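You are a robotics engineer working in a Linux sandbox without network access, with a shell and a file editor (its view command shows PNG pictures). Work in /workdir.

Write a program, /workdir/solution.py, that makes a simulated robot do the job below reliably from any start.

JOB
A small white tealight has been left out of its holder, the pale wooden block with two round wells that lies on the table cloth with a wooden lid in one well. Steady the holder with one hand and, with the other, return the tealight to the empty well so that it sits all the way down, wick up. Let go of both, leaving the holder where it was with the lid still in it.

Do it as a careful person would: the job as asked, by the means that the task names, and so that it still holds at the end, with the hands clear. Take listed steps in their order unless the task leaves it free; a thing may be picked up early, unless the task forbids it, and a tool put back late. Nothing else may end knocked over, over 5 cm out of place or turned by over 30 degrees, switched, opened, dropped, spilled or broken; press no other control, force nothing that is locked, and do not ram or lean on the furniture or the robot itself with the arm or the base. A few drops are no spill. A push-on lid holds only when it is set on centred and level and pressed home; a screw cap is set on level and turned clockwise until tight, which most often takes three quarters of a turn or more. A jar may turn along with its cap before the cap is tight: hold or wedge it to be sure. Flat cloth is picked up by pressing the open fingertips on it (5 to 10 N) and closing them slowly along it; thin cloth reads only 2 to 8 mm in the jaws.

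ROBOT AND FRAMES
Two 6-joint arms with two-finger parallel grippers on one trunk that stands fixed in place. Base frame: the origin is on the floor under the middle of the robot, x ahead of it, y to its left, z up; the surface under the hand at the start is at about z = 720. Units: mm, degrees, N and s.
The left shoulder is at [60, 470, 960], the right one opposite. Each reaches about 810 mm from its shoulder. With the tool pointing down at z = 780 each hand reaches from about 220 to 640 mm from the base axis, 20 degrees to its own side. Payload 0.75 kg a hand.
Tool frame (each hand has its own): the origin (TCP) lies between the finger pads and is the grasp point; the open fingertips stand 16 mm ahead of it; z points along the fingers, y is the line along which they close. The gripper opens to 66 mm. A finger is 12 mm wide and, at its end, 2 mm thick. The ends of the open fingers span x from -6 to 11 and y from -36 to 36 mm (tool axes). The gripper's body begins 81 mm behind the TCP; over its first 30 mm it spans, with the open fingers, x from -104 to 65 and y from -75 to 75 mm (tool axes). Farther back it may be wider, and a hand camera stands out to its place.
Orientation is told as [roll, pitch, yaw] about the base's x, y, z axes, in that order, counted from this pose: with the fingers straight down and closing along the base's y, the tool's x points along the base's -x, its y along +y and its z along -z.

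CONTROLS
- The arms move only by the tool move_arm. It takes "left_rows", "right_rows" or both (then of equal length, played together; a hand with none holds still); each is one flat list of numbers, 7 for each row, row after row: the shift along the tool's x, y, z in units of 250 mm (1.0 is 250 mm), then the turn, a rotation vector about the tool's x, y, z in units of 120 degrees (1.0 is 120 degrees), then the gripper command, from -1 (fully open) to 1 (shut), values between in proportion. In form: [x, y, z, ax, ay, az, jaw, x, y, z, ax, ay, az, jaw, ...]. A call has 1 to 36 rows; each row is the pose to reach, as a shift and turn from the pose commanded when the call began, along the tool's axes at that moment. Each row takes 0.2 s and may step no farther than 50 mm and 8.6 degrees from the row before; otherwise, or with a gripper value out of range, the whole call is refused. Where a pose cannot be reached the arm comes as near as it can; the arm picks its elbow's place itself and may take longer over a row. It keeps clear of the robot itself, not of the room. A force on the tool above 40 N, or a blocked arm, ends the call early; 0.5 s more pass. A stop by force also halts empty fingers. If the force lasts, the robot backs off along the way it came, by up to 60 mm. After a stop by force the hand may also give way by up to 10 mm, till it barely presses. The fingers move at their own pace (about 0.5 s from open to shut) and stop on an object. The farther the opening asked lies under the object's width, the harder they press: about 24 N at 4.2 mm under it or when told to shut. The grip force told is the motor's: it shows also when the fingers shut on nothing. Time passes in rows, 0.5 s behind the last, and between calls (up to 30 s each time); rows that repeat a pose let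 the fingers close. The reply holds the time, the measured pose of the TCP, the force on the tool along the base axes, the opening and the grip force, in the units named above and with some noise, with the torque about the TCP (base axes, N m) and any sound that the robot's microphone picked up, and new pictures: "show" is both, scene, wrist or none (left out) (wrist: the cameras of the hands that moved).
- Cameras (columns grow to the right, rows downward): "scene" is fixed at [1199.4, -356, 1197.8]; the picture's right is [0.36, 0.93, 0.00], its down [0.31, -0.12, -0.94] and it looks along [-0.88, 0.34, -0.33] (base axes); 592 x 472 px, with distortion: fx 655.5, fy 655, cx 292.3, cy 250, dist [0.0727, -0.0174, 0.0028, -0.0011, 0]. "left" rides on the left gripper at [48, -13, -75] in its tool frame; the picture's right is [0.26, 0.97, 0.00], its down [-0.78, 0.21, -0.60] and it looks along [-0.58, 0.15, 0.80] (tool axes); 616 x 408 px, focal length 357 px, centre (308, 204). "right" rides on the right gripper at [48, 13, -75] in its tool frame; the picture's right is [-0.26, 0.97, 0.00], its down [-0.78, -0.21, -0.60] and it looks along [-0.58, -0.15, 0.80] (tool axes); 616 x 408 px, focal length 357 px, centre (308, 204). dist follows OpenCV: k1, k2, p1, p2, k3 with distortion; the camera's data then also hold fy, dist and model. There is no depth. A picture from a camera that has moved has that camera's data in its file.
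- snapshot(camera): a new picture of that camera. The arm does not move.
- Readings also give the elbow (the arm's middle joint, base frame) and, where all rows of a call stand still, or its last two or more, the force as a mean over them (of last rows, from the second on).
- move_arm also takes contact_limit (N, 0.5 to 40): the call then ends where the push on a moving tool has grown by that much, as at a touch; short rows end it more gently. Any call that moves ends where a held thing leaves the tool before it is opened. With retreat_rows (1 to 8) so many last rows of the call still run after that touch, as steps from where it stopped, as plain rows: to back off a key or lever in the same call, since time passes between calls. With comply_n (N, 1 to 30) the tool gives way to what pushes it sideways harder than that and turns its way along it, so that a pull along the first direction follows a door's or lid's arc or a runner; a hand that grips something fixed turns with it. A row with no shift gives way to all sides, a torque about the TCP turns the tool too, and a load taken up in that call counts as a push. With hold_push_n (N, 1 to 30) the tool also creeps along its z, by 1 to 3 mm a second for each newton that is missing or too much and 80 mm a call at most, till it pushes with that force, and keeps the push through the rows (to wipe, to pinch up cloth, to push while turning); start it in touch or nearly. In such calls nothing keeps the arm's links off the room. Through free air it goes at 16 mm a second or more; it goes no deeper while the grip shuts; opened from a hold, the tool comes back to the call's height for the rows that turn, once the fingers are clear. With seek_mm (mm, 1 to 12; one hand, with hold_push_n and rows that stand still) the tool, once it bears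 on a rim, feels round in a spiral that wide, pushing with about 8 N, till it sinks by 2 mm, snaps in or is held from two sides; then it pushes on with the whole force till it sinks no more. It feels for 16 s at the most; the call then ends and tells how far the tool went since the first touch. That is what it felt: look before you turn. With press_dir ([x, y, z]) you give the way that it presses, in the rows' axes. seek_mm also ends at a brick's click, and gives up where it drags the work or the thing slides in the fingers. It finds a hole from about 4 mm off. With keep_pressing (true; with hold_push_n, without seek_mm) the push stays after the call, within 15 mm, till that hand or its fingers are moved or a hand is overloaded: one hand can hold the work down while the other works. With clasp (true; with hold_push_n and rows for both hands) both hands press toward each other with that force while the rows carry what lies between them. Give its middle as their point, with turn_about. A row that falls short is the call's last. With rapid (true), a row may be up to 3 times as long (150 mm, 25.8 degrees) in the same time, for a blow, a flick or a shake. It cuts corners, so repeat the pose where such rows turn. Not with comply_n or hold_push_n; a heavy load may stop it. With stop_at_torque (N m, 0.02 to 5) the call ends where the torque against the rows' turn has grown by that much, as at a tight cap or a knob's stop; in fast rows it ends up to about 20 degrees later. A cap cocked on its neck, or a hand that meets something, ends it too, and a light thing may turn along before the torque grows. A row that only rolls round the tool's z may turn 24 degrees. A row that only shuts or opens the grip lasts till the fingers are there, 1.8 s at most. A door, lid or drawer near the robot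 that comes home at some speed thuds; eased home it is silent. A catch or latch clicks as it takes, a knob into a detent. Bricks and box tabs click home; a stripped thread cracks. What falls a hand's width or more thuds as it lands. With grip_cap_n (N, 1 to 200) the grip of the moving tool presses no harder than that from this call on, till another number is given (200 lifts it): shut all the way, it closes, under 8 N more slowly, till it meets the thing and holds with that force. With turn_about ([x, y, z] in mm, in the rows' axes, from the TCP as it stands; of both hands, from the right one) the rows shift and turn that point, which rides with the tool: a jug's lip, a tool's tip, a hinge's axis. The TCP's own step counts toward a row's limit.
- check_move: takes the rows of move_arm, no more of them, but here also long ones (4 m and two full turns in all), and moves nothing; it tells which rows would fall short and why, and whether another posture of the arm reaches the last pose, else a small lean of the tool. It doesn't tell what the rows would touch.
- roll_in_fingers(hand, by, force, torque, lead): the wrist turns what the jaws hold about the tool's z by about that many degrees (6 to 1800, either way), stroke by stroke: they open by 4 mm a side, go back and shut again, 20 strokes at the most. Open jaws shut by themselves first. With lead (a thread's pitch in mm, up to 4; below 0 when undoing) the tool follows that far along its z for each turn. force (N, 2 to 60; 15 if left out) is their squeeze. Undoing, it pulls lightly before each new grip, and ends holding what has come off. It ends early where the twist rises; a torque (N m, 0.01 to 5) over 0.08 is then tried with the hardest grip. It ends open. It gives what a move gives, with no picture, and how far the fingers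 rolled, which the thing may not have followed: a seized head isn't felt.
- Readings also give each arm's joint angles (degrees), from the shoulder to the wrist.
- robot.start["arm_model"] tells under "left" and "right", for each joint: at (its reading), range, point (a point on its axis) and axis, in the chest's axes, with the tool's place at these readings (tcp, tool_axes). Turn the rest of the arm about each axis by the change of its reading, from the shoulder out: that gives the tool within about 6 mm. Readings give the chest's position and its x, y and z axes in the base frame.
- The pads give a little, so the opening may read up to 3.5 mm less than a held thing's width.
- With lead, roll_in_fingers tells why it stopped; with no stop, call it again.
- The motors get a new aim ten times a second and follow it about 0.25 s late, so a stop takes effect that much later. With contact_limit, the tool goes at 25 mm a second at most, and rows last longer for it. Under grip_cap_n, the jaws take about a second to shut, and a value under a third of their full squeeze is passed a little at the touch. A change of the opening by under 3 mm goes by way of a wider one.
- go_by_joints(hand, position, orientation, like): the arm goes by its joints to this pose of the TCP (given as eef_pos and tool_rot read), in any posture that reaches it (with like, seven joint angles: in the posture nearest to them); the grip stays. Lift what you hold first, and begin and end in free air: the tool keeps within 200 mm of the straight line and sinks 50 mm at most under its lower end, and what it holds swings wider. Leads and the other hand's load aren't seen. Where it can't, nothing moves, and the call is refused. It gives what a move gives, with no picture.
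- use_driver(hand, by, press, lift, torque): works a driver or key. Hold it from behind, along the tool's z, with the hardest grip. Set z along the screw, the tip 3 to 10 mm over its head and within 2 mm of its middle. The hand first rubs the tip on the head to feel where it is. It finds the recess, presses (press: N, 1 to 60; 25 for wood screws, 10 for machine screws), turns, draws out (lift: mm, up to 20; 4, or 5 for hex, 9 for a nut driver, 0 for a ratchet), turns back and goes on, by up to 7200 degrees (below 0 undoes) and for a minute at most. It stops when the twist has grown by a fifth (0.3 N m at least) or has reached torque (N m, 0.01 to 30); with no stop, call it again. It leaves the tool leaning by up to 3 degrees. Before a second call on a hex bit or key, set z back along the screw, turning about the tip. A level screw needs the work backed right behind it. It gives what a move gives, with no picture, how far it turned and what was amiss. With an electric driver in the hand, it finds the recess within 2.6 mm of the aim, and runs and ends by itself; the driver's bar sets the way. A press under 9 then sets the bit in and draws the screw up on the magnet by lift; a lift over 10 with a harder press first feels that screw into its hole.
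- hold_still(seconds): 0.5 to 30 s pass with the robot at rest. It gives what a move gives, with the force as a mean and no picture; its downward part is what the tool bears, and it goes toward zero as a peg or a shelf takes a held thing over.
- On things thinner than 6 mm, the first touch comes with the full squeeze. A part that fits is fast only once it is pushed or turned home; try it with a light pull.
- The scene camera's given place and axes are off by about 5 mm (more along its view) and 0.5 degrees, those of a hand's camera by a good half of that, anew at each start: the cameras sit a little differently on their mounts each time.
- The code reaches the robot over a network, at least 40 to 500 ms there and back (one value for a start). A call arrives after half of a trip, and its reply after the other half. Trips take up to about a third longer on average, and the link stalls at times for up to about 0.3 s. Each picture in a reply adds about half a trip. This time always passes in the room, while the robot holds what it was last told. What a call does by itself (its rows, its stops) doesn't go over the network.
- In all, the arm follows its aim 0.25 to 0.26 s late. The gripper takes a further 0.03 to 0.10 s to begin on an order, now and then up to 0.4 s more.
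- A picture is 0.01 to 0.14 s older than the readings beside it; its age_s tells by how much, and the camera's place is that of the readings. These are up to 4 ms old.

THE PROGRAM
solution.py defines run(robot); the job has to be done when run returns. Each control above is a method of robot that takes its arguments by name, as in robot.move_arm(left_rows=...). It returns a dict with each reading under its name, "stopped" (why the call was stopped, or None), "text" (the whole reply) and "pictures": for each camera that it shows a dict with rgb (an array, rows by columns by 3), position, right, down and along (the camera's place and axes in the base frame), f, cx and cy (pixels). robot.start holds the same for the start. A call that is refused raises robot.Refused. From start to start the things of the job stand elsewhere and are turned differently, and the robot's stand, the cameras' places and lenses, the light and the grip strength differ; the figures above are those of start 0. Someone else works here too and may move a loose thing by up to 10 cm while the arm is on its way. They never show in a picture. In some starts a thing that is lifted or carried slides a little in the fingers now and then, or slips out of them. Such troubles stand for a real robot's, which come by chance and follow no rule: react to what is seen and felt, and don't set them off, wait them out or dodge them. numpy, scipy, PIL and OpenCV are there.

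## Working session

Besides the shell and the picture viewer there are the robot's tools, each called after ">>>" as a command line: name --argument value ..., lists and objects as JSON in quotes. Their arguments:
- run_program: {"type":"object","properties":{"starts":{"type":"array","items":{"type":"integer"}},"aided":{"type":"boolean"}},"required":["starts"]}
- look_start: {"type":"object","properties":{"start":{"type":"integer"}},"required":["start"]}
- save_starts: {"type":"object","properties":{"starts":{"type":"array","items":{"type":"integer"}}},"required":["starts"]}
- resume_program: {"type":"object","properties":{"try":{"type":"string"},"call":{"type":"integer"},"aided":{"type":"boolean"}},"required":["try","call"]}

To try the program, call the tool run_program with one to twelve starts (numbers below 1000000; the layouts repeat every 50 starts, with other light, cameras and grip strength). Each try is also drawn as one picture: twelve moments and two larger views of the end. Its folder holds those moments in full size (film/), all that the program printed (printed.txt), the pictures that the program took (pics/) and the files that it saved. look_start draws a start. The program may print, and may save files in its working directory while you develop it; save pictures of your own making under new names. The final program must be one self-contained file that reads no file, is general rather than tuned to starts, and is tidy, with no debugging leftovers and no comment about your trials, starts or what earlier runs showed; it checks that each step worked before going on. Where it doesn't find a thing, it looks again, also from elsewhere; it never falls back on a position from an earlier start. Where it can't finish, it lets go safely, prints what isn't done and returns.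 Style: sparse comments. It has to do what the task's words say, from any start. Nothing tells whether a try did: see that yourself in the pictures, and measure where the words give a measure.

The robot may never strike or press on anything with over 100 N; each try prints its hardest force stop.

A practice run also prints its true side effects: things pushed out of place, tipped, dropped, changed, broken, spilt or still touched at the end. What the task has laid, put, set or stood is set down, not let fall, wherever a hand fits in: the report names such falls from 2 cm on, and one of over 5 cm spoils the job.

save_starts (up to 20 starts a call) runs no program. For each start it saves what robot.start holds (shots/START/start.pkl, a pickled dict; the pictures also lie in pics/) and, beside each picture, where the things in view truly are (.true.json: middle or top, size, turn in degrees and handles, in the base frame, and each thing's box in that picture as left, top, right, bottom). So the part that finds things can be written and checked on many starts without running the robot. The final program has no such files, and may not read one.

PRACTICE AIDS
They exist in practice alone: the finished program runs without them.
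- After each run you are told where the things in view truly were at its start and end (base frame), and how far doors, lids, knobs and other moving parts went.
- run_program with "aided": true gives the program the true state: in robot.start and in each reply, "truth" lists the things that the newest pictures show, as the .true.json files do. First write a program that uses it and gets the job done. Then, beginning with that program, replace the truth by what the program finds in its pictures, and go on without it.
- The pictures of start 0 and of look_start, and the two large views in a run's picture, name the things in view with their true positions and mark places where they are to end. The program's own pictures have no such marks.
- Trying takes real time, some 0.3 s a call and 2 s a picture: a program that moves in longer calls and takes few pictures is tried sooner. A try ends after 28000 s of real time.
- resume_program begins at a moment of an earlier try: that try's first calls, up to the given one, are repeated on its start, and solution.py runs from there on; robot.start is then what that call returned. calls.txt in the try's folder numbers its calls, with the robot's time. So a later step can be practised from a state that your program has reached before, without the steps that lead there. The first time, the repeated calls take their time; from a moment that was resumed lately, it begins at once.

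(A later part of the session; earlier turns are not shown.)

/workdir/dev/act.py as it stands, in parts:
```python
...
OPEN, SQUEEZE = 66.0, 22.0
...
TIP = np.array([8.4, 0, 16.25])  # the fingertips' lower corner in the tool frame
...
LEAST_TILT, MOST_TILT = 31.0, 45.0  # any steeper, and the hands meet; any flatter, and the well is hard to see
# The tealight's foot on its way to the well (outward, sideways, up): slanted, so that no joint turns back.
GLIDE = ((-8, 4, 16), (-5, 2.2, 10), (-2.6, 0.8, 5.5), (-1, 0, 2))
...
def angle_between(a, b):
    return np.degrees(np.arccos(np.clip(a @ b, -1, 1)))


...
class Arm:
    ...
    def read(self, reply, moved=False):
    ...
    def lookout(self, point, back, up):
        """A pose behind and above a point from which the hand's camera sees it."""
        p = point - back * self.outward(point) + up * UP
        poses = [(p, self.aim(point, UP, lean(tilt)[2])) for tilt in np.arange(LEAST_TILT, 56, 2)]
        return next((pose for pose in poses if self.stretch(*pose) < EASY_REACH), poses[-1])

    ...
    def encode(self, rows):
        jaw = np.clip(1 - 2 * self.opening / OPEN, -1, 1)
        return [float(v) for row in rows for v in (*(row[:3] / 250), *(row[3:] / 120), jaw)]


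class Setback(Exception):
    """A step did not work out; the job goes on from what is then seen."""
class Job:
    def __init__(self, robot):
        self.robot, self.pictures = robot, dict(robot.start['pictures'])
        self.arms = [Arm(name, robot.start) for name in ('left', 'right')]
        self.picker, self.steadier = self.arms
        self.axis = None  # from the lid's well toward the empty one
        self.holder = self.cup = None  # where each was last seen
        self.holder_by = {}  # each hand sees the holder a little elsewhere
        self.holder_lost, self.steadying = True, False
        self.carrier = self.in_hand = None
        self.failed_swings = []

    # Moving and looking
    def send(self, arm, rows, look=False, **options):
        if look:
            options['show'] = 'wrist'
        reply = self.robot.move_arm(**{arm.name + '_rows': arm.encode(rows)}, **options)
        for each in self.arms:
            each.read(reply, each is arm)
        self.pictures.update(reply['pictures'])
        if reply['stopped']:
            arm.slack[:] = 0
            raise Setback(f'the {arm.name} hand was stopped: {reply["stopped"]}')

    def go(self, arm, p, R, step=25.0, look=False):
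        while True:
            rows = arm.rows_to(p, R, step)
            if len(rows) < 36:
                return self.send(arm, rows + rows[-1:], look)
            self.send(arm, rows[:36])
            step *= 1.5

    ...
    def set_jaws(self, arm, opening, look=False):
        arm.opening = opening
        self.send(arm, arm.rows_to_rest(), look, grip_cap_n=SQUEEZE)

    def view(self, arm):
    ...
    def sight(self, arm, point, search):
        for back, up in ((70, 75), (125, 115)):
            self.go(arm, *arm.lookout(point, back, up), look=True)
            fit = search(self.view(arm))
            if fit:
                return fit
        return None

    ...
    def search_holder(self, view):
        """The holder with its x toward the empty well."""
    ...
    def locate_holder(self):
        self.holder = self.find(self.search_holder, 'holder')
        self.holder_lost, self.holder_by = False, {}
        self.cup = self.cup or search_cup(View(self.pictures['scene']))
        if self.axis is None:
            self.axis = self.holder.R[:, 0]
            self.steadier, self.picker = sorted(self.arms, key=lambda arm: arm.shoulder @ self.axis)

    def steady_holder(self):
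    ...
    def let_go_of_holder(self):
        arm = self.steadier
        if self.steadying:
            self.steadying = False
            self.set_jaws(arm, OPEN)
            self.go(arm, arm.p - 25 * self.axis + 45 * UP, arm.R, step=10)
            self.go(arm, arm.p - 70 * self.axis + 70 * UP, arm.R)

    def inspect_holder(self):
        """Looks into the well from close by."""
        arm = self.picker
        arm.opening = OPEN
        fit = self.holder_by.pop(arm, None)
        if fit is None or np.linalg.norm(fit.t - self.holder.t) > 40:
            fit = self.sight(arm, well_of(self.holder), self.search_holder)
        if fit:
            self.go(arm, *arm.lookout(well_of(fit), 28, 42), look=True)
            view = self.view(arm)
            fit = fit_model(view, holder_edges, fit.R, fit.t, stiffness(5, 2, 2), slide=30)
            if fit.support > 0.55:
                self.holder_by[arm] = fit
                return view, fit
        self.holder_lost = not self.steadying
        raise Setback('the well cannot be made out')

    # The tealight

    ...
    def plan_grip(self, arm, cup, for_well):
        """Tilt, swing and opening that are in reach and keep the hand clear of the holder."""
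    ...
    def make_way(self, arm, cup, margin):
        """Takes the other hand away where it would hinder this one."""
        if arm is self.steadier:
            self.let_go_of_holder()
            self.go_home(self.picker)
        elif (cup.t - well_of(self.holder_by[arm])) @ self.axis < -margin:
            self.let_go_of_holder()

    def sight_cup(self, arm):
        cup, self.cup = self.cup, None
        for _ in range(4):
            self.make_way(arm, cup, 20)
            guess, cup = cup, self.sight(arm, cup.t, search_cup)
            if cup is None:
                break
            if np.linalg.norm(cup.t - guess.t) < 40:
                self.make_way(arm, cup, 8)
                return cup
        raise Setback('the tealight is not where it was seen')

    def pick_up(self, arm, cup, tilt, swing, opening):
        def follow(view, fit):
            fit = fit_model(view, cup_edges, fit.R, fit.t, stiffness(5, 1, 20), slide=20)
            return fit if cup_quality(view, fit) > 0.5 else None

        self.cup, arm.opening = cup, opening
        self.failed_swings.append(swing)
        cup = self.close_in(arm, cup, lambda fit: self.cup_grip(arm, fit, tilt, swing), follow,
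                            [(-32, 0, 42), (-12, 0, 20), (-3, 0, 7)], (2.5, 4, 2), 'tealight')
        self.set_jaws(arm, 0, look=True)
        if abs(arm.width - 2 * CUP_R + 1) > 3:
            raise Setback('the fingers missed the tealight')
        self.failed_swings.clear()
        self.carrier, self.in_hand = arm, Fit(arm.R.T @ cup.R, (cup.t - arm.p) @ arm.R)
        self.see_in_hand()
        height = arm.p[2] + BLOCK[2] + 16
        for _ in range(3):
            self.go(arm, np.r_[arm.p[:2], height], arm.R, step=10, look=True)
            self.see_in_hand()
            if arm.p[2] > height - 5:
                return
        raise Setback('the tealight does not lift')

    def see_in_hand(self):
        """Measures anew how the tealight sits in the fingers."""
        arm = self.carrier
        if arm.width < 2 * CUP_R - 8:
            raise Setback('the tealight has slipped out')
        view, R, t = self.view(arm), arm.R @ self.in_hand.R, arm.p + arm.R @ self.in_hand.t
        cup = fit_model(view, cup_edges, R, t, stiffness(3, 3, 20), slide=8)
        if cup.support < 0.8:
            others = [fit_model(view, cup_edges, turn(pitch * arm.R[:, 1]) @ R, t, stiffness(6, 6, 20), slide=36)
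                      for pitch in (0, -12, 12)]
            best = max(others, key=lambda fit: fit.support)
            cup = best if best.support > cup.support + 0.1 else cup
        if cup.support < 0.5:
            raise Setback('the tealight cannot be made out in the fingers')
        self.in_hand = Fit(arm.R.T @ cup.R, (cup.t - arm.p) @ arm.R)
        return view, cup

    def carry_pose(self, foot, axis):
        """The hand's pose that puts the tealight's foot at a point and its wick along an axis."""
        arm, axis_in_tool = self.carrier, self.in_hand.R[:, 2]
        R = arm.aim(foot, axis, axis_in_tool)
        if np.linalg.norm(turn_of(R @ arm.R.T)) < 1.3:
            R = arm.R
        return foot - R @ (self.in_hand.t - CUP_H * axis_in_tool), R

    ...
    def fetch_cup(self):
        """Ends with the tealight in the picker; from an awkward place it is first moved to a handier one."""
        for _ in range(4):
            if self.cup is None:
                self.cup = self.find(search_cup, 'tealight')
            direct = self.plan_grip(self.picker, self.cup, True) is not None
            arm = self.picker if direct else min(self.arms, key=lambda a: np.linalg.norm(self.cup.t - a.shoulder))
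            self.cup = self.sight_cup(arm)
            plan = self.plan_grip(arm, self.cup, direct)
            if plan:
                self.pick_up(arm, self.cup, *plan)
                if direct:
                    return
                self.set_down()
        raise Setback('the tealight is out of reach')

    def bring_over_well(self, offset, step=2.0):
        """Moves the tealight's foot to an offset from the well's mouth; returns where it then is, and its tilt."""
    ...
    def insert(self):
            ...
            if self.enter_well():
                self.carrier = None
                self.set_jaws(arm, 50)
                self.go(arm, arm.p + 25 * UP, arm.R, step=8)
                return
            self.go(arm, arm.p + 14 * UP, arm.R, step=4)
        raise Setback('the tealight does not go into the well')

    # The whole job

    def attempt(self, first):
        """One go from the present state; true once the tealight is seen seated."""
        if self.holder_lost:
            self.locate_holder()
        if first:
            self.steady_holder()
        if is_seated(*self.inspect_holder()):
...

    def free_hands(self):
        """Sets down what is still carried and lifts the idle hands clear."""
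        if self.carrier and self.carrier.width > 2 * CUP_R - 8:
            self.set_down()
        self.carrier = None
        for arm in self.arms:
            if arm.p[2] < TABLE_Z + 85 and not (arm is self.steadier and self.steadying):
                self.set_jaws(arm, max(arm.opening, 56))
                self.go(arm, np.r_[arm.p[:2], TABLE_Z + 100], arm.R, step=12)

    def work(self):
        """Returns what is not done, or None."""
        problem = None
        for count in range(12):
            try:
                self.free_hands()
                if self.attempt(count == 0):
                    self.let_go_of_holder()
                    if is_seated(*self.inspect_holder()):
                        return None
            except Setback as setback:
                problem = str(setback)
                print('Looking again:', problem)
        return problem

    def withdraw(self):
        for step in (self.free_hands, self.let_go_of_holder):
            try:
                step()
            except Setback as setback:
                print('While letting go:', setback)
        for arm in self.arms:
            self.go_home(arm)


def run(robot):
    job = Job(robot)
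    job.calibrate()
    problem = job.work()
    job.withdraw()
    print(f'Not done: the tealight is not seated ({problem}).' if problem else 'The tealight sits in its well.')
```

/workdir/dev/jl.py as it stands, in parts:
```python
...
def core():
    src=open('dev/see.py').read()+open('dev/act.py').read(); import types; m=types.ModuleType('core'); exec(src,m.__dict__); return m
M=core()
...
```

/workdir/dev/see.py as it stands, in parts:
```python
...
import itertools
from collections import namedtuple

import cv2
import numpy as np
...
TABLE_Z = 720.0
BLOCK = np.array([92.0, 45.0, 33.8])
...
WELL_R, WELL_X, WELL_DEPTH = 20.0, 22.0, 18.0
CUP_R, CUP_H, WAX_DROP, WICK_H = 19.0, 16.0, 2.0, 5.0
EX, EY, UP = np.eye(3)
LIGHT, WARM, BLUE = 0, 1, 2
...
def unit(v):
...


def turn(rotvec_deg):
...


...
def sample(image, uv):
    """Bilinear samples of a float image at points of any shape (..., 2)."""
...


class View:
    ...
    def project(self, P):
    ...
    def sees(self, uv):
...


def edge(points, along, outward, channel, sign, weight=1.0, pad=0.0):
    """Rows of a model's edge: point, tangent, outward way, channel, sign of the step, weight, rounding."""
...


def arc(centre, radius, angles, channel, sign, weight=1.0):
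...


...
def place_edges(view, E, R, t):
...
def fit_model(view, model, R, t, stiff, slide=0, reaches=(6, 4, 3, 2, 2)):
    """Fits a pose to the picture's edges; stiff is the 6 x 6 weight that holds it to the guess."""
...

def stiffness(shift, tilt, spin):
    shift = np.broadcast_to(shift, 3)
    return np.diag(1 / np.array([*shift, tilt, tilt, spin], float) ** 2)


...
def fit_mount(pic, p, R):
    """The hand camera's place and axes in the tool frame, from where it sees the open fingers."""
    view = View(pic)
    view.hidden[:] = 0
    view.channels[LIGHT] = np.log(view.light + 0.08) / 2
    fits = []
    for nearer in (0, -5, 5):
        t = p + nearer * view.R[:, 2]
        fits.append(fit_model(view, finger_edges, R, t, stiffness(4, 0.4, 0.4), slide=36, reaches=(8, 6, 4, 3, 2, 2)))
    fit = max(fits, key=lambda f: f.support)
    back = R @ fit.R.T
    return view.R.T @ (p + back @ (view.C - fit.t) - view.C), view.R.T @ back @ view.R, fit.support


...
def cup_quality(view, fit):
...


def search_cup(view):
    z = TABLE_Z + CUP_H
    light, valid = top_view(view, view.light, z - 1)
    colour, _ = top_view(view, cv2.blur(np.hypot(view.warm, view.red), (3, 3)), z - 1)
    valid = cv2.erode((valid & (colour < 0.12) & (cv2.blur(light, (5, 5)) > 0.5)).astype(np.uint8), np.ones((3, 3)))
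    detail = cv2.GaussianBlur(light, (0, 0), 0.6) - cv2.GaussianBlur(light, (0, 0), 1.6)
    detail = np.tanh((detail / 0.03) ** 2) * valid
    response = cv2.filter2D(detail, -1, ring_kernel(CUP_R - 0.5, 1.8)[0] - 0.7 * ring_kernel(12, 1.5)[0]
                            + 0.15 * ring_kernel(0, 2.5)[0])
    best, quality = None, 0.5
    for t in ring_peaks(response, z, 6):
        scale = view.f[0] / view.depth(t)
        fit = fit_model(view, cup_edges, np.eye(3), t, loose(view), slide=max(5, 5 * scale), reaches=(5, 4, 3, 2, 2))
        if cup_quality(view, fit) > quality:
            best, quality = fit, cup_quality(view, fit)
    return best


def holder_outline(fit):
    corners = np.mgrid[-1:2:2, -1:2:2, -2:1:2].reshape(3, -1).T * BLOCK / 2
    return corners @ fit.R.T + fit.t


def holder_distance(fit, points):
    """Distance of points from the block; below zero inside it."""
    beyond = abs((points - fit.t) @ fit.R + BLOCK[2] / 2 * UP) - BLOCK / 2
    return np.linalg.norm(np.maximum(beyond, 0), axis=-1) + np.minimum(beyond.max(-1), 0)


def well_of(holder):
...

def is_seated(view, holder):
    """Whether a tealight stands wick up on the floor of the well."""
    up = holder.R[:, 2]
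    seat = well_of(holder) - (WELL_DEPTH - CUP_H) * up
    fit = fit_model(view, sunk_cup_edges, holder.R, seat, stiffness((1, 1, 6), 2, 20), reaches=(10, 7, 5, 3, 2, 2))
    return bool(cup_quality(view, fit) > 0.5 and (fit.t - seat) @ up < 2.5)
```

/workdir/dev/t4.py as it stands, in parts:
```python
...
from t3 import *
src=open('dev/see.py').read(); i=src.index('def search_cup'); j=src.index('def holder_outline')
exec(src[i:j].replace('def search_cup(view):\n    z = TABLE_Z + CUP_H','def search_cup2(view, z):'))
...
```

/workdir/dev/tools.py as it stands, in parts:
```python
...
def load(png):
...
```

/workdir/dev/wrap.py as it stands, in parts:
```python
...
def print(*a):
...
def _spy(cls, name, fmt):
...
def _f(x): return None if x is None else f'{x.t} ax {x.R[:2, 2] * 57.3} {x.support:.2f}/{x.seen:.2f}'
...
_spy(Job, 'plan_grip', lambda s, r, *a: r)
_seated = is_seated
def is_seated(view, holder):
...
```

```bash
cd /workdir; python3 - <<'E'
s=open('dev/see.py').read()
def sub(a,b,new):
    global s
    i=s.index(a); j=s.index(b,i) if b else len(s); s=s[:i]+new+s[j:]
def rep(a,b):
    global s
    assert s.count(a)==1,(a,s.count(a)); s=s.replace(a,b)
rep("def search_cup(view):\n    z = TABLE_Z + CUP_H\n","def search_cup(view, ground=TABLE_Z):\n    z = ground + CUP_H\n")
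sub("def holder_outline","def holder_distance","")
rep('''def stiffness(shift''','''def best_of(fits):
    return max(fits, key=lambda fit: fit.support)


def stiffness(shift''')
rep("    fit = max(fits, key=lambda f: f.support)\n","    fit = best_of(fits)\n")
sub("def is_seated",None,'''def is_bare(view, holder):
    """Whether the holder's top shows as wood all round the wells."""
    g = np.mgrid[-44:44.1:1, -20.5:20.6:1].reshape(2, -1).T
    g = g[np.hypot(abs(g[:, 0]) - WELL_X, g[:, 1]) > WELL_R + 1.2]
    uv = view.project(np.c_[g, np.zeros(len(g))] @ holder.R.T + holder.t)
    pale = sample(view.warm, uv) < 0.1 * sample(view.light, uv)
    return (pale & view.sees(uv)).mean() < 0.015


def is_seated(view, holder):
    """Whether a tealight stands wick up on the floor of the well."""
    up = holder.R[:, 2]
    seat = well_of(holder) - (WELL_DEPTH - CUP_H) * up
    fit = fit_model(view, sunk_cup_edges, holder.R, seat, stiffness((1, 1, 6), 2, 20), reaches=(10, 7, 5, 3, 2, 2))
    return bool(is_bare(view, holder) and cup_quality(view, fit) > 0.5 and (fit.t - seat) @ up < 2.5)


def tin_edges(eye):
    """The tealight's outline in any pose and against any ground; origin in its middle."""
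    facing = np.arctan2(eye[1], eye[0])
    graze = np.arccos(min(CUP_R / max(np.hypot(*eye[:2]), 1e-6), 1))
    angles = np.linspace(-np.pi, np.pi, 48, endpoint=False)
    parts = []
    for s in (-1, 1):
        shown = angles if s * eye[2] > CUP_H / 2 else angles[abs(angles) < graze]
        parts.append(arc(s * CUP_H / 2 * UP, CUP_R, facing + shown, BLUE, 0))
        out = np.array([np.cos(facing + s * graze), np.sin(facing + s * graze), 0])
        if graze > 0.4:
            parts.append(edge(CUP_R * out + np.linspace(-6, 6, 6)[:, None] * UP, UP, out, BLUE, 0))
    return np.vstack(parts)


def search_cocked(view, holder):
    """A tealight that is caught aslant in the well's mouth; origin in its middle."""
    up = holder.R[:, 2]
    blue = cv2.GaussianBlur(view.channels[BLUE], (0, 0), 2)
    guesses = []
    for tilt, way, height in itertools.product(range(10, 71, 10), np.radians(range(0, 360, 15)), (2.5, -2)):
        R, t = holder.R @ turn(tilt * np.array([np.cos(way), np.sin(way), 0])), well_of(holder) + height * up

        def model(eye, R=R, t=t):
            E = tin_edges(eye)
            return E[(E[:, :3] @ R.T + t - holder.t) @ up > 0.5]

        _, uv, normal = place_edges(view, model(R.T @ (view.C - t)), R, t)
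        step = abs(sample(blue, uv + 2.5 * normal) - sample(blue, uv - 2.5 * normal))
        guesses.append(((np.tanh(step / 0.1) * view.sees(uv)).sum() / (len(uv) + 20), model, R, t))
    guesses.sort(key=lambda guess: -guess[0])
    fit = best_of(fit_model(view, *guess[1:], stiffness(1.5, 6, 6), reaches=(7, 5, 3, 2, 2)) for guess in guesses[:10])
    return fit if fit.support > 0.45 else None
''')
open('dev/see.py','w').write(s)

s=open('dev/act.py').read()
rep('''        reply = self.robot.move_arm(**{arm.name + '_rows': arm.encode(rows)}, **options)
''','''        try:
            reply = self.robot.move_arm(**{arm.name + '_rows': arm.encode(rows)}, **options)
        except self.robot.Refused as refusal:
            raise Setback(f'a move of the {arm.name} hand was refused: {refusal}') from refusal
''')
sub("    def inspect_holder(self","    # The tealight",'''    def inspect_holder(self):
        """Looks into the well from close by."""
        arm = self.picker
        arm.opening = OPEN
        for known in (self.holder_by.get(arm), None):
            fit = known or self.sight(arm, well_of(self.holder), self.search_holder)
            if fit:
                self.go(arm, *arm.lookout(well_of(fit), 31, 46), look=True)
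                view = self.view(arm)
                fit = best_of(fit_model(view, holder_edges, fit.R, fit.t, stiffness(5, 2, 2), slide)
                              for slide in (0, 30))
                if fit.support > 0.45:
                    self.holder_by[arm] = fit
                    return view, fit
        self.holder_lost = not self.steadying
        raise Setback('the well cannot be made out')

''')
sub("    def sight_cup(self","    def pick_up(self",'''    def height_of(self, cup):
        """The height above the table of what the tealight stands on."""
        return BLOCK[2] if cup.t[2] > self.holder_by[self.picker].t[2] else 0.0

    def sight_cup(self, arm):
        cup, self.cup = self.cup, None
        ground = TABLE_Z + self.height_of(cup)
        for _ in range(4):
            self.make_way(arm, cup, 20)
            guess, cup = cup, self.sight(arm, cup.t, lambda view: search_cup(view, ground))
            if cup is None:
                break
            if np.linalg.norm(cup.t - guess.t) < 40:
                self.make_way(arm, cup, 8)
                return cup
        raise Setback('the tealight is not where it was seen')

''')
rep("        self.cup, arm.opening = cup, opening\n        self.failed_swings.append(swing)\n","        arm.opening = opening\n        self.failed_swings.append(swing)\n")
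rep("        self.failed_swings.clear()\n","        self.failed_swings, self.fetches = [], 0\n")
rep("        self.failed_swings = []\n","        self.failed_swings, self.fetches = [], 0  # since the last grip that held\n")
rep("        height = arm.p[2] + BLOCK[2] + 16\n","        height = arm.p[2] + BLOCK[2] + 16 - self.height_of(cup)\n")
rep('''            best = max(others, key=lambda fit: fit.support)
''','''            best = best_of(others)
''')
rep('''            direct = self.plan_grip(self.picker, self.cup, True) is not None
            arm = self.picker if direct else min(self.arms, key=lambda a: np.linalg.norm(self.cup.t - a.shoulder))
''','''            direct = self.fetches % 6 < 4 and self.plan_grip(self.picker, self.cup, True) is not None
            arm = self.steadier if not direct and self.plan_grip(self.steadier, self.cup, False) else self.picker
            self.fetches += 1
''')
sub("    # The whole job","    def free_hands(self",'''    def level_cup(self, cup):
        """Rocks a cocked tealight level with the shut fingertips, so that it sinks into the well."""
        arm, holder = self.picker, self.holder_by[self.picker]
        up, R = holder.R[:, 2], arm.R
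        hinge, tilt = unit(np.cross(up, cup.R[:, 2])), angle_between(up, cup.R[:, 2])
        spot = 13 * np.cross(up, hinge) + CUP_H / 2 * up
        path = [(tilt, 16), (tilt, 4), (tilt * 2 / 3, 0), (tilt / 3, 0), (0, 0), (0, -5), (0, -9)]
        self.set_jaws(arm, 0)
        for angle, clear in path:
            tip = well_of(holder) + 3 * up + turn(angle * hinge) @ (spot + clear * up)
            self.go(arm, tip - R @ TIP, R, step=8 if clear > 10 else 2.5)
        self.go(arm, arm.p + 30 * UP, R, step=8)

    # The whole job

    def attempt(self, first):
        """One go from the present state; true if it finds the tealight seated."""
        if self.holder_lost:
            self.locate_holder()
        if first:
            self.steady_holder()
        view, holder = self.inspect_holder()
        if is_seated(view, holder):
            return True
        if not is_bare(view, holder):
            cup = search_cup(view, holder.t[2])
            if cup and abs((cup.t - holder.t) @ holder.R[:, 2] - CUP_H) < 6:
                self.cup = cup
            elif cup := search_cocked(view, holder):
                self.level_cup(cup)
                return False
        self.fetch_cup()
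        if not self.steadying:
            self.go(self.picker, *self.carry_pose(holder.t + holder.R @ [110, 0, 16], holder.R[:, 2]), step=15)
            self.steady_holder()
        self.insert()
        return False

''')
sub("    def work(self","def run(robot)",'''    def work(self):
        """Returns why the tealight is not seated, or None."""
        problem = 'it does not stay down'
        for count in range(16):
            try:
                self.free_hands()
                if self.attempt(count == 0):
                    if not self.steadying:
                        return None
                    self.let_go_of_holder()
            except Setback as setback:
                problem = str(setback)
                print('Looking again:', problem)
        return problem

    def withdraw(self):
        for step in (self.free_hands, self.let_go_of_holder, *(partial(self.go_home, arm) for arm in self.arms)):
            try:
                step()
            except Setback as setback:
                print('While letting go:', setback)


''')
open('dev/act.py','w').write(s)
t=open('dev/see.py').read(); open('dev/see.py','w').write(t.replace('from collections import namedtuple\n','from collections import namedtuple\nfrom functools import partial\n'))
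w=open('dev/wrap.py').read()
w=w.replace("_seated = is_seated","_spy(Job, 'level_cup', lambda s, r, c: _f(c))\n_seated = is_seated")
open('dev/wrap.py','w').write(w)
E
cat > dev/x3.py <<'E'

_LAY=[(337,59),(373,40),(508,2),(398,103),(435,163),(389,155),(499,2),(453,96),(357,25),(461,29),(459,26),(325,106),(535,46),(567,49),(525,100),(494,85),(346,-13),(536,82),(495,132),(339,164)]
def _layout(start):
    st=start['truth']; c=[x for x in st if x['name']=='tealight'][0]['centre']
    return int(np.argmin([np.hypot(c[0]-a,c[1]-b) for a,b in _LAY]))
_DROPS=[(-8,4,16),(-5,2.2,10),(-2.6,.8,5.5),(0,-3.5,3),(3,0,3),(0,3.5,3),(-14,2,18),(6,0,14),(-25,0,18),(14,0,12),(-1.8,0,2),(0,-16,12)]
_insert=Job.insert
def _drop(job):
    Job.insert=_insert
    d=_DROPS[_layout(job.robot.start)%12]; arm=job.picker
    job.bring_over_well((d[0]-3,d[1]+1,d[2]+8),15); f=job.bring_over_well(d)[0]; print('DROP',d,f)
    job.set_jaws(arm,52,look=True); job.carrier=None
    raise Setback('dropped')
Job.insert=_drop
E
cat dev/see.py dev/act.py dev/wrap.py dev/x3.py > solution.py; python3 -c "import solution"; python3 - <<'E'
import sys; sys.path.insert(0,'dev')
from pic import *
globals().update({k:v for k,v in M.__dict__.items() if not k.startswith('__')})
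for s in range(50,62):
    run=f'runs/013_start{s}'; st,log=pickle.load(open(run+'/log.pkl','rb')); n=len(log)
    h0=search_holder(view(run,7)); h0=h0 if h0.R[1,0]>0 else h0._replace(R=h0.R@turn(180*UP))
    h0=fit_model(view(run,8),holder_edges,h0.R,h0.t,stiffness(5,2,2),slide=30)
    V=view(run,n-4); h=best_of(fit_model(V,holder_edges,h0.R,h0.t,stiffness(5,2,2),slide=sl) for sl in (0,30)); f=search_cocked(V,h)
    print(s,is_bare(V,h),f and (f.R[:,2]@h.R,f.support,(f.t-well_of(h))@h.R))
E
```

```text
50 False (array([-0.72,  0.03,  0.69]), np.float64(0.6222222222222222), array([0.85, 0.13, 2.55]))
51 False (array([-0.61, -0.03,  0.79]), np.float64(0.6275849511806781), array([1.13, 0.56, 2.62]))
52 False (array([-0.4 , -0.05,  0.91]), np.float64(0.8192566923424601), array([0.04, 0.19, 3.36]))
53 False (array([-0.46, -0.03,  0.89]), np.float64(0.8320888634584844), array([0.49, 0.42, 3.53]))
54 False (array([0.43, 0.32, 0.85]), np.float64(0.940699250933371), array([0.2 , 0.89, 3.81]))
55 False (array([-0.34,  0.25,  0.91]), np.float64(0.8305084745762712), array([-0.83,  0.07,  1.65]))
56 False (array([0.79, 0.34, 0.52]), np.float64(0.6217019683963214), array([-0.87,  0.48, -1.27]))
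57 False (array([0.83, 0.27, 0.49]), np.float64(0.5413483934722295), array([ 0.69,  1.3 , -4.17]))
58 False None
59 False None
60 True None
61 False (array([-0.51, -0.31,  0.8 ]), np.float64(0.5047659834793635), array([ 1.62,  0.  , -4.17]))
```

>>> run_program --starts '[100,101,102,103,104,105,106,107,108,109,110,111]' --aided true

```text
start 100: the program ran to its end; ended at 129 s after 54 calls; force stops 0; side effects: none; picture: runs/014_start100/film.png
truly, at the start (base frame, mm): wooden holder block middle [420.0, -50.0, 736.0], turned -90.0 degrees; tealight middle [337.0, 59.0, 728.0], turned -14.0 degrees; block top [420.0, -29.0, 735.0], turned -90.0 degrees; round wooden lid middle [420.0, -72.0, 740.0], turned -90.0 degrees; felt waxing block middle [600.0, 180.0, 735.0], turned -98.0 degrees; foil wrapping sheet middle [410.0, -450.0, 721.0], its own corners [[338.0, -355.0, 721.0], [324.0, -534.0, 720.0], [484.0, -545.0, 720.0], [495.0, -367.0, 721.0]], 100% lying open
truly, at the end (base frame, mm): wooden holder block middle [421.0, -50.0, 736.0], turned -89.0 degrees; tealight middle [421.0, -28.0, 743.0], turned -11.0 degrees; block top [421.0, -28.0, 735.0], turned -89.0 degrees; round wooden lid middle [422.0, -71.0, 740.0], turned -89.0 degrees; felt waxing block middle [600.0, 180.0, 735.0], turned -98.0 degrees; foil wrapping sheet middle [410.0, -450.0, 721.0], its own corners [[338.0, -355.0, 721.0], [324.0, -534.0, 720.0], [484.0, -545.0, 720.0], [495.0, -367.0, 721.0]], 100% lying open
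DROP (-8, 4, 16) [-8.4  2.7 14.8]
Looking again: dropped
The tealight sits in its well.

start 101: the program ran to its end; ended at 103 s after 43 calls; force stops 0; side effects: none; picture: runs/014_start101/film.png
truly, at the start (base frame, mm): wooden holder block middle [420.0, -100.0, 736.0], turned -90.0 degrees; tealight middle [373.0, 40.0, 728.0], turned -68.0 degrees; block top [420.0, -79.0, 735.0], turned -90.0 degrees; round wooden lid middle [420.0, -122.0, 740.0], turned -90.0 degrees; foil wrapping sheet middle [410.0, -500.0, 721.0], its own corners [[338.0, -405.0, 721.0], [324.0, -584.0, 720.0], [484.0, -595.0, 720.0], [495.0, -417.0, 721.0]], 100% lying open; beeswax block middle [650.0, -280.0, 732.0], turned -78.0 degrees; felt waxing block middle [600.0, 130.0, 735.0], turned -98.0 degrees; sanding block middle [670.0, -150.0, 735.0], turned -15.0 degrees
truly, at the end (base frame, mm): wooden holder block middle [422.0, -99.0, 736.0], turned -89.0 degrees; tealight middle [422.0, -77.0, 743.0], turned -61.0 degrees; block top [422.0, -77.0, 735.0], turned -89.0 degrees; round wooden lid middle [422.0, -120.0, 740.0], turned -89.0 degrees; foil wrapping sheet middle [410.0, -500.0, 721.0], its own corners [[338.0, -405.0, 721.0], [324.0, -584.0, 720.0], [484.0, -595.0, 720.0], [495.0, -417.0, 721.0]], 100% lying open; beeswax block middle [650.0, -280.0, 732.0], turned -78.0 degrees; sanding block middle [670.0, -150.0, 735.0], turned -15.0 degrees
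DROP (-5, 2.2, 10) [-6.   2.8 10.3]
Looking again: dropped
The tealight sits in its well.

start 102: the program ran to its end; ended at 100 s after 41 calls; force stops 0; side effects: none; picture: runs/014_start102/film.png
truly, at the start (base frame, mm): wooden holder block middle [420.0, -50.0, 736.0], turned -90.0 degrees; tealight middle [508.0, 2.0, 728.0], turned -151.0 degrees; block top [420.0, -29.0, 735.0], turned -90.0 degrees; round wooden lid middle [420.0, -72.0, 740.0], turned -90.0 degrees; beeswax block middle [650.0, -230.0, 732.0], turned -78.0 degrees; foil wrapping sheet middle [410.0, -450.0, 721.0], its own corners [[338.0, -355.0, 721.0], [324.0, -534.0, 720.0], [484.0, -545.0, 720.0], [495.0, -367.0, 721.0]], 100% lying open; sanding block middle [670.0, -100.0, 735.0], turned -15.0 degrees; felt waxing block middle [600.0, 180.0, 735.0], turned -98.0 degrees
truly, at the end (base frame, mm): wooden holder block middle [420.0, -50.0, 736.0], turned -90.0 degrees; tealight middle [420.0, -28.0, 743.0], turned -163.0 degrees; block top [420.0, -29.0, 735.0], turned -90.0 degrees; round wooden lid middle [420.0, -72.0, 740.0], turned -90.0 degrees; beeswax block middle [650.0, -230.0, 732.0], turned -78.0 degrees; foil wrapping sheet middle [410.0, -450.0, 721.0], its own corners [[338.0, -355.0, 721.0], [324.0, -534.0, 720.0], [484.0, -545.0, 720.0], [495.0, -367.0, 721.0]], 100% lying open; sanding block middle [670.0, -100.0, 735.0], turned -15.0 degrees; felt waxing block middle [600.0, 180.0, 735.0], turned -98.0 degrees
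DROP (-2.6, 0.8, 5.5) [-2.7  0.7  5.6]
Looking again: dropped
The tealight sits in its well.

start 103: the program ran to its end; ended at 118 s after 53 calls; force stops 0; side effects: none; picture: runs/014_start103/film.png
truly, at the start (base frame, mm): wooden holder block middle [470.0, -50.0, 736.0], turned -90.0 degrees; tealight middle [398.0, 103.0, 728.0], turned 3.0 degrees; block top [470.0, -29.0, 735.0], turned -90.0 degrees; round wooden lid middle [470.0, -72.0, 740.0], turned -90.0 degrees; felt waxing block middle [650.0, 180.0, 735.0], turned -98.0 degrees; foil wrapping sheet middle [460.0, -450.0, 721.0], its own corners [[388.0, -355.0, 721.0], [374.0, -534.0, 720.0], [534.0, -545.0, 720.0], [545.0, -367.0, 721.0]], 100% lying open; beeswax block middle [700.0, -230.0, 732.0], turned -78.0 degrees; sanding block middle [720.0, -100.0, 735.0], turned -15.0 degrees
truly, at the end (base frame, mm): wooden holder block middle [468.0, -50.0, 736.0], turned -90.0 degrees; tealight middle [468.0, -29.0, 743.0], turned 20.0 degrees; block top [469.0, -29.0, 735.0], turned -90.0 degrees; round wooden lid middle [469.0, -72.0, 740.0], turned -90.0 degrees; felt waxing block middle [650.0, 180.0, 735.0], turned -98.0 degrees; foil wrapping sheet middle [460.0, -450.0, 721.0], its own corners [[388.0, -355.0, 721.0], [374.0, -534.0, 720.0], [534.0, -545.0, 720.0], [545.0, -367.0, 721.0]], 100% lying open; beeswax block middle [700.0, -230.0, 732.0], turned -78.0 degrees; sanding block middle [720.0, -100.0, 735.0], turned -15.0 degrees
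Looking again: the tealight is no longer where it was
Looking again: the tealight is not where it was seen
DROP (0, -3.5, 3) [-0.  -2.8  3. ]
Looking again: dropped
The tealight sits in its well.

start 104: the program ran to its end; ended at 100 s after 43 calls; force stops 0; side effects: none; picture: runs/014_start104/film.png
truly, at the start (base frame, mm): wooden holder block middle [420.0, -50.0, 736.0], turned -90.0 degrees; tealight middle [435.0, 163.0, 728.0], turned -22.0 degrees; block top [420.0, -29.0, 735.0], turned -90.0 degrees; felt waxing block middle [600.0, 180.0, 735.0], turned -98.0 degrees; round wooden lid middle [420.0, -72.0, 740.0], turned -90.0 degrees
truly, at the end (base frame, mm): wooden holder block middle [422.0, -51.0, 736.0], turned -89.0 degrees; tealight middle [421.0, -29.0, 743.0], turned -35.0 degrees; block top [421.0, -29.0, 735.0], turned -89.0 degrees; felt waxing block middle [600.0, 180.0, 735.0], turned -98.0 degrees; round wooden lid middle [421.0, -72.0, 740.0], turned -90.0 degrees
DROP (3, 0, 3) [ 2.9 -0.3  3.1]
Looking again: dropped
The tealight sits in its well.

start 105: the program ran to its end; ended at 117 s after 55 calls; force stops 0; side effects: none; picture: runs/014_start105/film.png
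truly, at the start (base frame, mm): wooden holder block middle [420.0, 0.0, 736.0], turned -90.0 degrees; tealight middle [389.0, 155.0, 728.0], turned 31.0 degrees; block top [420.0, 21.0, 735.0], turned -90.0 degrees; round wooden lid middle [420.0, -22.0, 740.0], turned -90.0 degrees; felt waxing block middle [600.0, 230.0, 735.0], turned -98.0 degrees; foil wrapping sheet middle [410.0, -400.0, 721.0], its own corners [[338.0, -305.0, 721.0], [324.0, -484.0, 720.0], [484.0, -495.0, 720.0], [495.0, -317.0, 721.0]], 100% lying open; beeswax block middle [650.0, -180.0, 732.0], turned -78.0 degrees; sanding block middle [670.0, -50.0, 735.0], turned -15.0 degrees
truly, at the end (base frame, mm): wooden holder block middle [420.0, 0.0, 736.0], turned -90.0 degrees; tealight middle [419.0, 21.0, 743.0], turned 18.0 degrees; block top [420.0, 22.0, 735.0], turned -90.0 degrees; round wooden lid middle [420.0, -21.0, 740.0], turned -90.0 degrees; foil wrapping sheet middle [410.0, -400.0, 721.0], its own corners [[338.0, -305.0, 721.0], [324.0, -484.0, 720.0], [484.0, -495.0, 720.0], [495.0, -317.0, 721.0]], 100% lying open; beeswax block middle [650.0, -180.0, 732.0], turned -78.0 degrees; sanding block middle [670.0, -50.0, 735.0], turned -15.0 degrees
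DROP (0, 3.5, 3) [-1.1  4.   2.3]
Looking again: dropped
The tealight sits in its well.

start 106: the program ran to its end; ended at 109 s after 47 calls; force stops 0; side effects: none; picture: runs/014_start106/film.png
truly, at the start (base frame, mm): wooden holder block middle [420.0, -50.0, 736.0], turned -90.0 degrees; tealight middle [499.0, 2.0, 728.0], turned -60.0 degrees; block top [420.0, -29.0, 735.0], turned -90.0 degrees; round wooden lid middle [420.0, -72.0, 740.0], turned -90.0 degrees; felt waxing block middle [600.0, 180.0, 735.0], turned -98.0 degrees; foil wrapping sheet middle [410.0, -450.0, 721.0], its own corners [[338.0, -355.0, 721.0], [324.0, -534.0, 720.0], [484.0, -545.0, 720.0], [495.0, -367.0, 721.0]], 100% lying open; beeswax block middle [650.0, -230.0, 732.0], turned -78.0 degrees; sanding block middle [670.0, -100.0, 735.0], turned -15.0 degrees
truly, at the end (base frame, mm): wooden holder block middle [421.0, -50.0, 736.0], turned -89.0 degrees; tealight middle [420.0, -28.0, 743.0], turned -65.0 degrees; block top [421.0, -28.0, 735.0], turned -89.0 degrees; round wooden lid middle [422.0, -71.0, 740.0], turned -89.0 degrees; felt waxing block middle [600.0, 180.0, 735.0], turned -98.0 degrees; foil wrapping sheet middle [410.0, -450.0, 721.0], its own corners [[338.0, -355.0, 721.0], [324.0, -534.0, 720.0], [484.0, -545.0, 720.0], [495.0, -367.0, 721.0]], 100% lying open; beeswax block middle [650.0, -230.0, 732.0], turned -78.0 degrees; sanding block middle [670.0, -100.0, 735.0], turned -15.0 degrees
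DROP (-14, 2, 18) [-12.1   2.   20. ]
Looking again: dropped
The tealight sits in its well.

start 107: the program ran to its end; ended at 112 s after 41 calls; force stops 0; side effects: none; picture: runs/014_start107/film.png
truly, at the start (base frame, mm): wooden holder block middle [420.0, -100.0, 736.0], turned -90.0 degrees; tealight middle [453.0, 96.0, 728.0], turned -22.0 degrees; block top [420.0, -79.0, 735.0], turned -90.0 degrees; round wooden lid middle [420.0, -122.0, 740.0], turned -90.0 degrees; felt waxing block middle [600.0, 130.0, 735.0], turned -98.0 degrees
truly, at the end (base frame, mm): wooden holder block middle [421.0, -100.0, 736.0], turned -90.0 degrees; tealight middle [420.0, -79.0, 743.0], turned -36.0 degrees; block top [421.0, -79.0, 735.0], turned -90.0 degrees; round wooden lid middle [421.0, -121.0, 740.0], turned -90.0 degrees; felt waxing block middle [600.0, 130.0, 735.0], turned -98.0 degrees
DROP (6, 0, 14) [ 6.   0.1 14.5]
Looking again: dropped
The tealight sits in its well.

start 108: the program ran to its end; ended at 136 s after 56 calls; force stops 0; side effects: none; picture: runs/014_start108/film.png
truly, at the start (base frame, mm): wooden holder block middle [420.0, -100.0, 736.0], turned -90.0 degrees; tealight middle [357.0, 25.0, 728.0], turned 154.0 degrees; block top [420.0, -79.0, 735.0], turned -90.0 degrees; round wooden lid middle [420.0, -122.0, 740.0], turned -90.0 degrees; felt waxing block middle [600.0, 130.0, 735.0], turned -98.0 degrees; beeswax block middle [650.0, -280.0, 732.0], turned -78.0 degrees; foil wrapping sheet middle [410.0, -500.0, 721.0], its own corners [[338.0, -405.0, 721.0], [324.0, -584.0, 720.0], [484.0, -595.0, 720.0], [495.0, -417.0, 721.0]], 100% lying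 open; sanding block middle [670.0, -150.0, 735.0], turned -15.0 degrees
truly, at the end (base frame, mm): wooden holder block middle [420.0, -100.0, 736.0], turned -90.0 degrees; tealight middle [419.0, -78.0, 743.0], turned 179.0 degrees; block top [420.0, -78.0, 735.0], turned -90.0 degrees; round wooden lid middle [420.0, -121.0, 740.0], turned -90.0 degrees; beeswax block middle [650.0, -280.0, 732.0], turned -78.0 degrees; foil wrapping sheet middle [410.0, -500.0, 721.0], its own corners [[338.0, -405.0, 721.0], [324.0, -584.0, 720.0], [484.0, -595.0, 720.0], [495.0, -417.0, 721.0]], 100% lying open; sanding block middle [670.0, -150.0, 735.0], turned -15.0 degrees
Looking again: the tealight is no longer where it was
DROP (-25, 0, 18) [-24.    0.3  18.1]
Looking again: dropped
The tealight sits in its well.

start 109: the program ran to its end; ended at 149 s after 59 calls; force stops 0; side effects: none; picture: runs/014_start109/film.png
truly, at the start (base frame, mm): wooden holder block middle [420.0, -50.0, 736.0], turned -90.0 degrees; tealight middle [461.0, 29.0, 728.0], turned -179.0 degrees; block top [420.0, -29.0, 735.0], turned -90.0 degrees; round wooden lid middle [420.0, -72.0, 740.0], turned -90.0 degrees; felt waxing block middle [600.0, 180.0, 735.0], turned -98.0 degrees; beeswax block middle [650.0, -230.0, 732.0], turned -78.0 degrees; foil wrapping sheet middle [410.0, -450.0, 721.0], its own corners [[338.0, -355.0, 721.0], [324.0, -534.0, 720.0], [484.0, -545.0, 720.0], [495.0, -367.0, 721.0]], 100% lying open; sanding block middle [670.0, -100.0, 735.0], turned -15.0 degrees
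truly, at the end (base frame, mm): wooden holder block middle [426.0, -49.0, 736.0], turned -88.0 degrees; tealight middle [424.0, -27.0, 743.0], turned 170.0 degrees; block top [425.0, -27.0, 735.0], turned -88.0 degrees; round wooden lid middle [426.0, -70.0, 740.0], turned -89.0 degrees; beeswax block middle [650.0, -230.0, 732.0], turned -78.0 degrees; foil wrapping sheet middle [410.0, -450.0, 721.0], its own corners [[338.0, -355.0, 721.0], [324.0, -534.0, 720.0], [484.0, -545.0, 720.0], [495.0, -367.0, 721.0]], 100% lying open; sanding block middle [670.0, -100.0, 735.0], turned -15.0 degrees
DROP (14, 0, 12) [15.8  0.4  9.5]
Looking again: dropped
The tealight sits in its well.

start 110: the program ran to its end; ended at 105 s after 38 calls; force stops 0; side effects: none; picture: runs/014_start110/film.png
truly, at the start (base frame, mm): wooden holder block middle [420.0, -100.0, 736.0], turned -90.0 degrees; tealight middle [459.0, 26.0, 728.0], turned 91.0 degrees; block top [420.0, -79.0, 735.0], turned -90.0 degrees; round wooden lid middle [420.0, -122.0, 740.0], turned -90.0 degrees; felt waxing block middle [600.0, 130.0, 735.0], turned -98.0 degrees; beeswax block middle [650.0, -280.0, 732.0], turned -78.0 degrees; sanding block middle [670.0, -150.0, 735.0], turned -15.0 degrees; foil wrapping sheet middle [410.0, -500.0, 721.0], its own corners [[338.0, -405.0, 721.0], [324.0, -584.0, 720.0], [484.0, -595.0, 720.0], [495.0, -417.0, 721.0]], 100% lying open
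truly, at the end (base frame, mm): wooden holder block middle [419.0, -100.0, 736.0], turned -91.0 degrees; tealight middle [420.0, -79.0, 743.0], turned 98.0 degrees; block top [419.0, -79.0, 735.0], turned -91.0 degrees; round wooden lid middle [419.0, -122.0, 740.0], turned -90.0 degrees; felt waxing block middle [600.0, 130.0, 735.0], turned -98.0 degrees; beeswax block middle [650.0, -280.0, 732.0], turned -78.0 degrees; sanding block middle [670.0, -150.0, 735.0], turned -15.0 degrees; foil wrapping sheet middle [410.0, -500.0, 721.0], its own corners [[338.0, -405.0, 721.0], [324.0, -584.0, 720.0], [484.0, -595.0, 720.0], [495.0, -417.0, 721.0]], 100% lying open
Looking again: the tealight is no longer where it was
DROP (-1.8, 0, 2) [-0.6  0.3  1.9]
Looking again: dropped
The tealight sits in its well.

start 111: the program ran to its end; ended at 1287 s after 682 calls; force stops 0; side effects: none; picture: runs/014_start111/film.png
truly, at the start (base frame, mm): wooden holder block middle [420.0, -100.0, 736.0], turned -90.0 degrees; tealight middle [325.0, 106.0, 728.0], turned -156.0 degrees; block top [420.0, -79.0, 735.0], turned -90.0 degrees; round wooden lid middle [420.0, -122.0, 740.0], turned -90.0 degrees; beeswax block middle [650.0, -280.0, 732.0], turned -78.0 degrees; felt waxing block middle [600.0, 130.0, 735.0], turned -98.0 degrees; sanding block middle [670.0, -150.0, 735.0], turned -15.0 degrees; foil wrapping sheet middle [410.0, -500.0, 721.0], its own corners [[338.0, -405.0, 721.0], [324.0, -584.0, 720.0], [484.0, -595.0, 720.0], [495.0, -417.0, 721.0]], 100% lying open
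truly, at the end (base frame, mm): wooden holder block middle [422.0, -99.0, 736.0], turned -91.0 degrees; tealight middle [422.0, -78.0, 743.0], turned -151.0 degrees; block top [422.0, -78.0, 735.0], turned -91.0 degrees; round wooden lid middle [421.0, -120.0, 740.0], turned -91.0 degrees; sanding block middle [670.0, -150.0, 735.0], turned -15.0 degrees; beeswax block middle [650.0, -280.0, 732.0], turned -78.0 degrees; foil wrapping sheet middle [410.0, -500.0, 721.0], its own corners [[338.0, -405.0, 721.0], [324.0, -584.0, 720.0], [484.0, -595.0, 720.0], [495.0, -417.0, 721.0]], 100% lying open
Looking again: the tealight is no longer where it was
Looking again: the well cannot be made out past the tealight
Looking again: the tealight does not go into the well
Looking again: the tealight has shifted too far in the fingers
Looking again: the tealight does not go into the well
Looking again: the tealight does not go into the well
Looking again: the tealight does not go into the well
Looking again: the tealight does not go into the well
Looking again: the tealight does not go into the well
Looking again: the tealight does not go into the well
Looking again: the tealight does not go into the well
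   STOP 636 stopped in row 4 (left hand): the held thing left the tool; the commanded pose is now the measured one
Looking again: the left hand was stopped: stopped in row 4 (left hand): the held thing left the tool; the commanded pose is now the measured one
Not done: the tealight is not seated (the left hand was stopped: stopped in row 4 (left hand): the held thing left the tool; the commanded pose is now the measured one).
```

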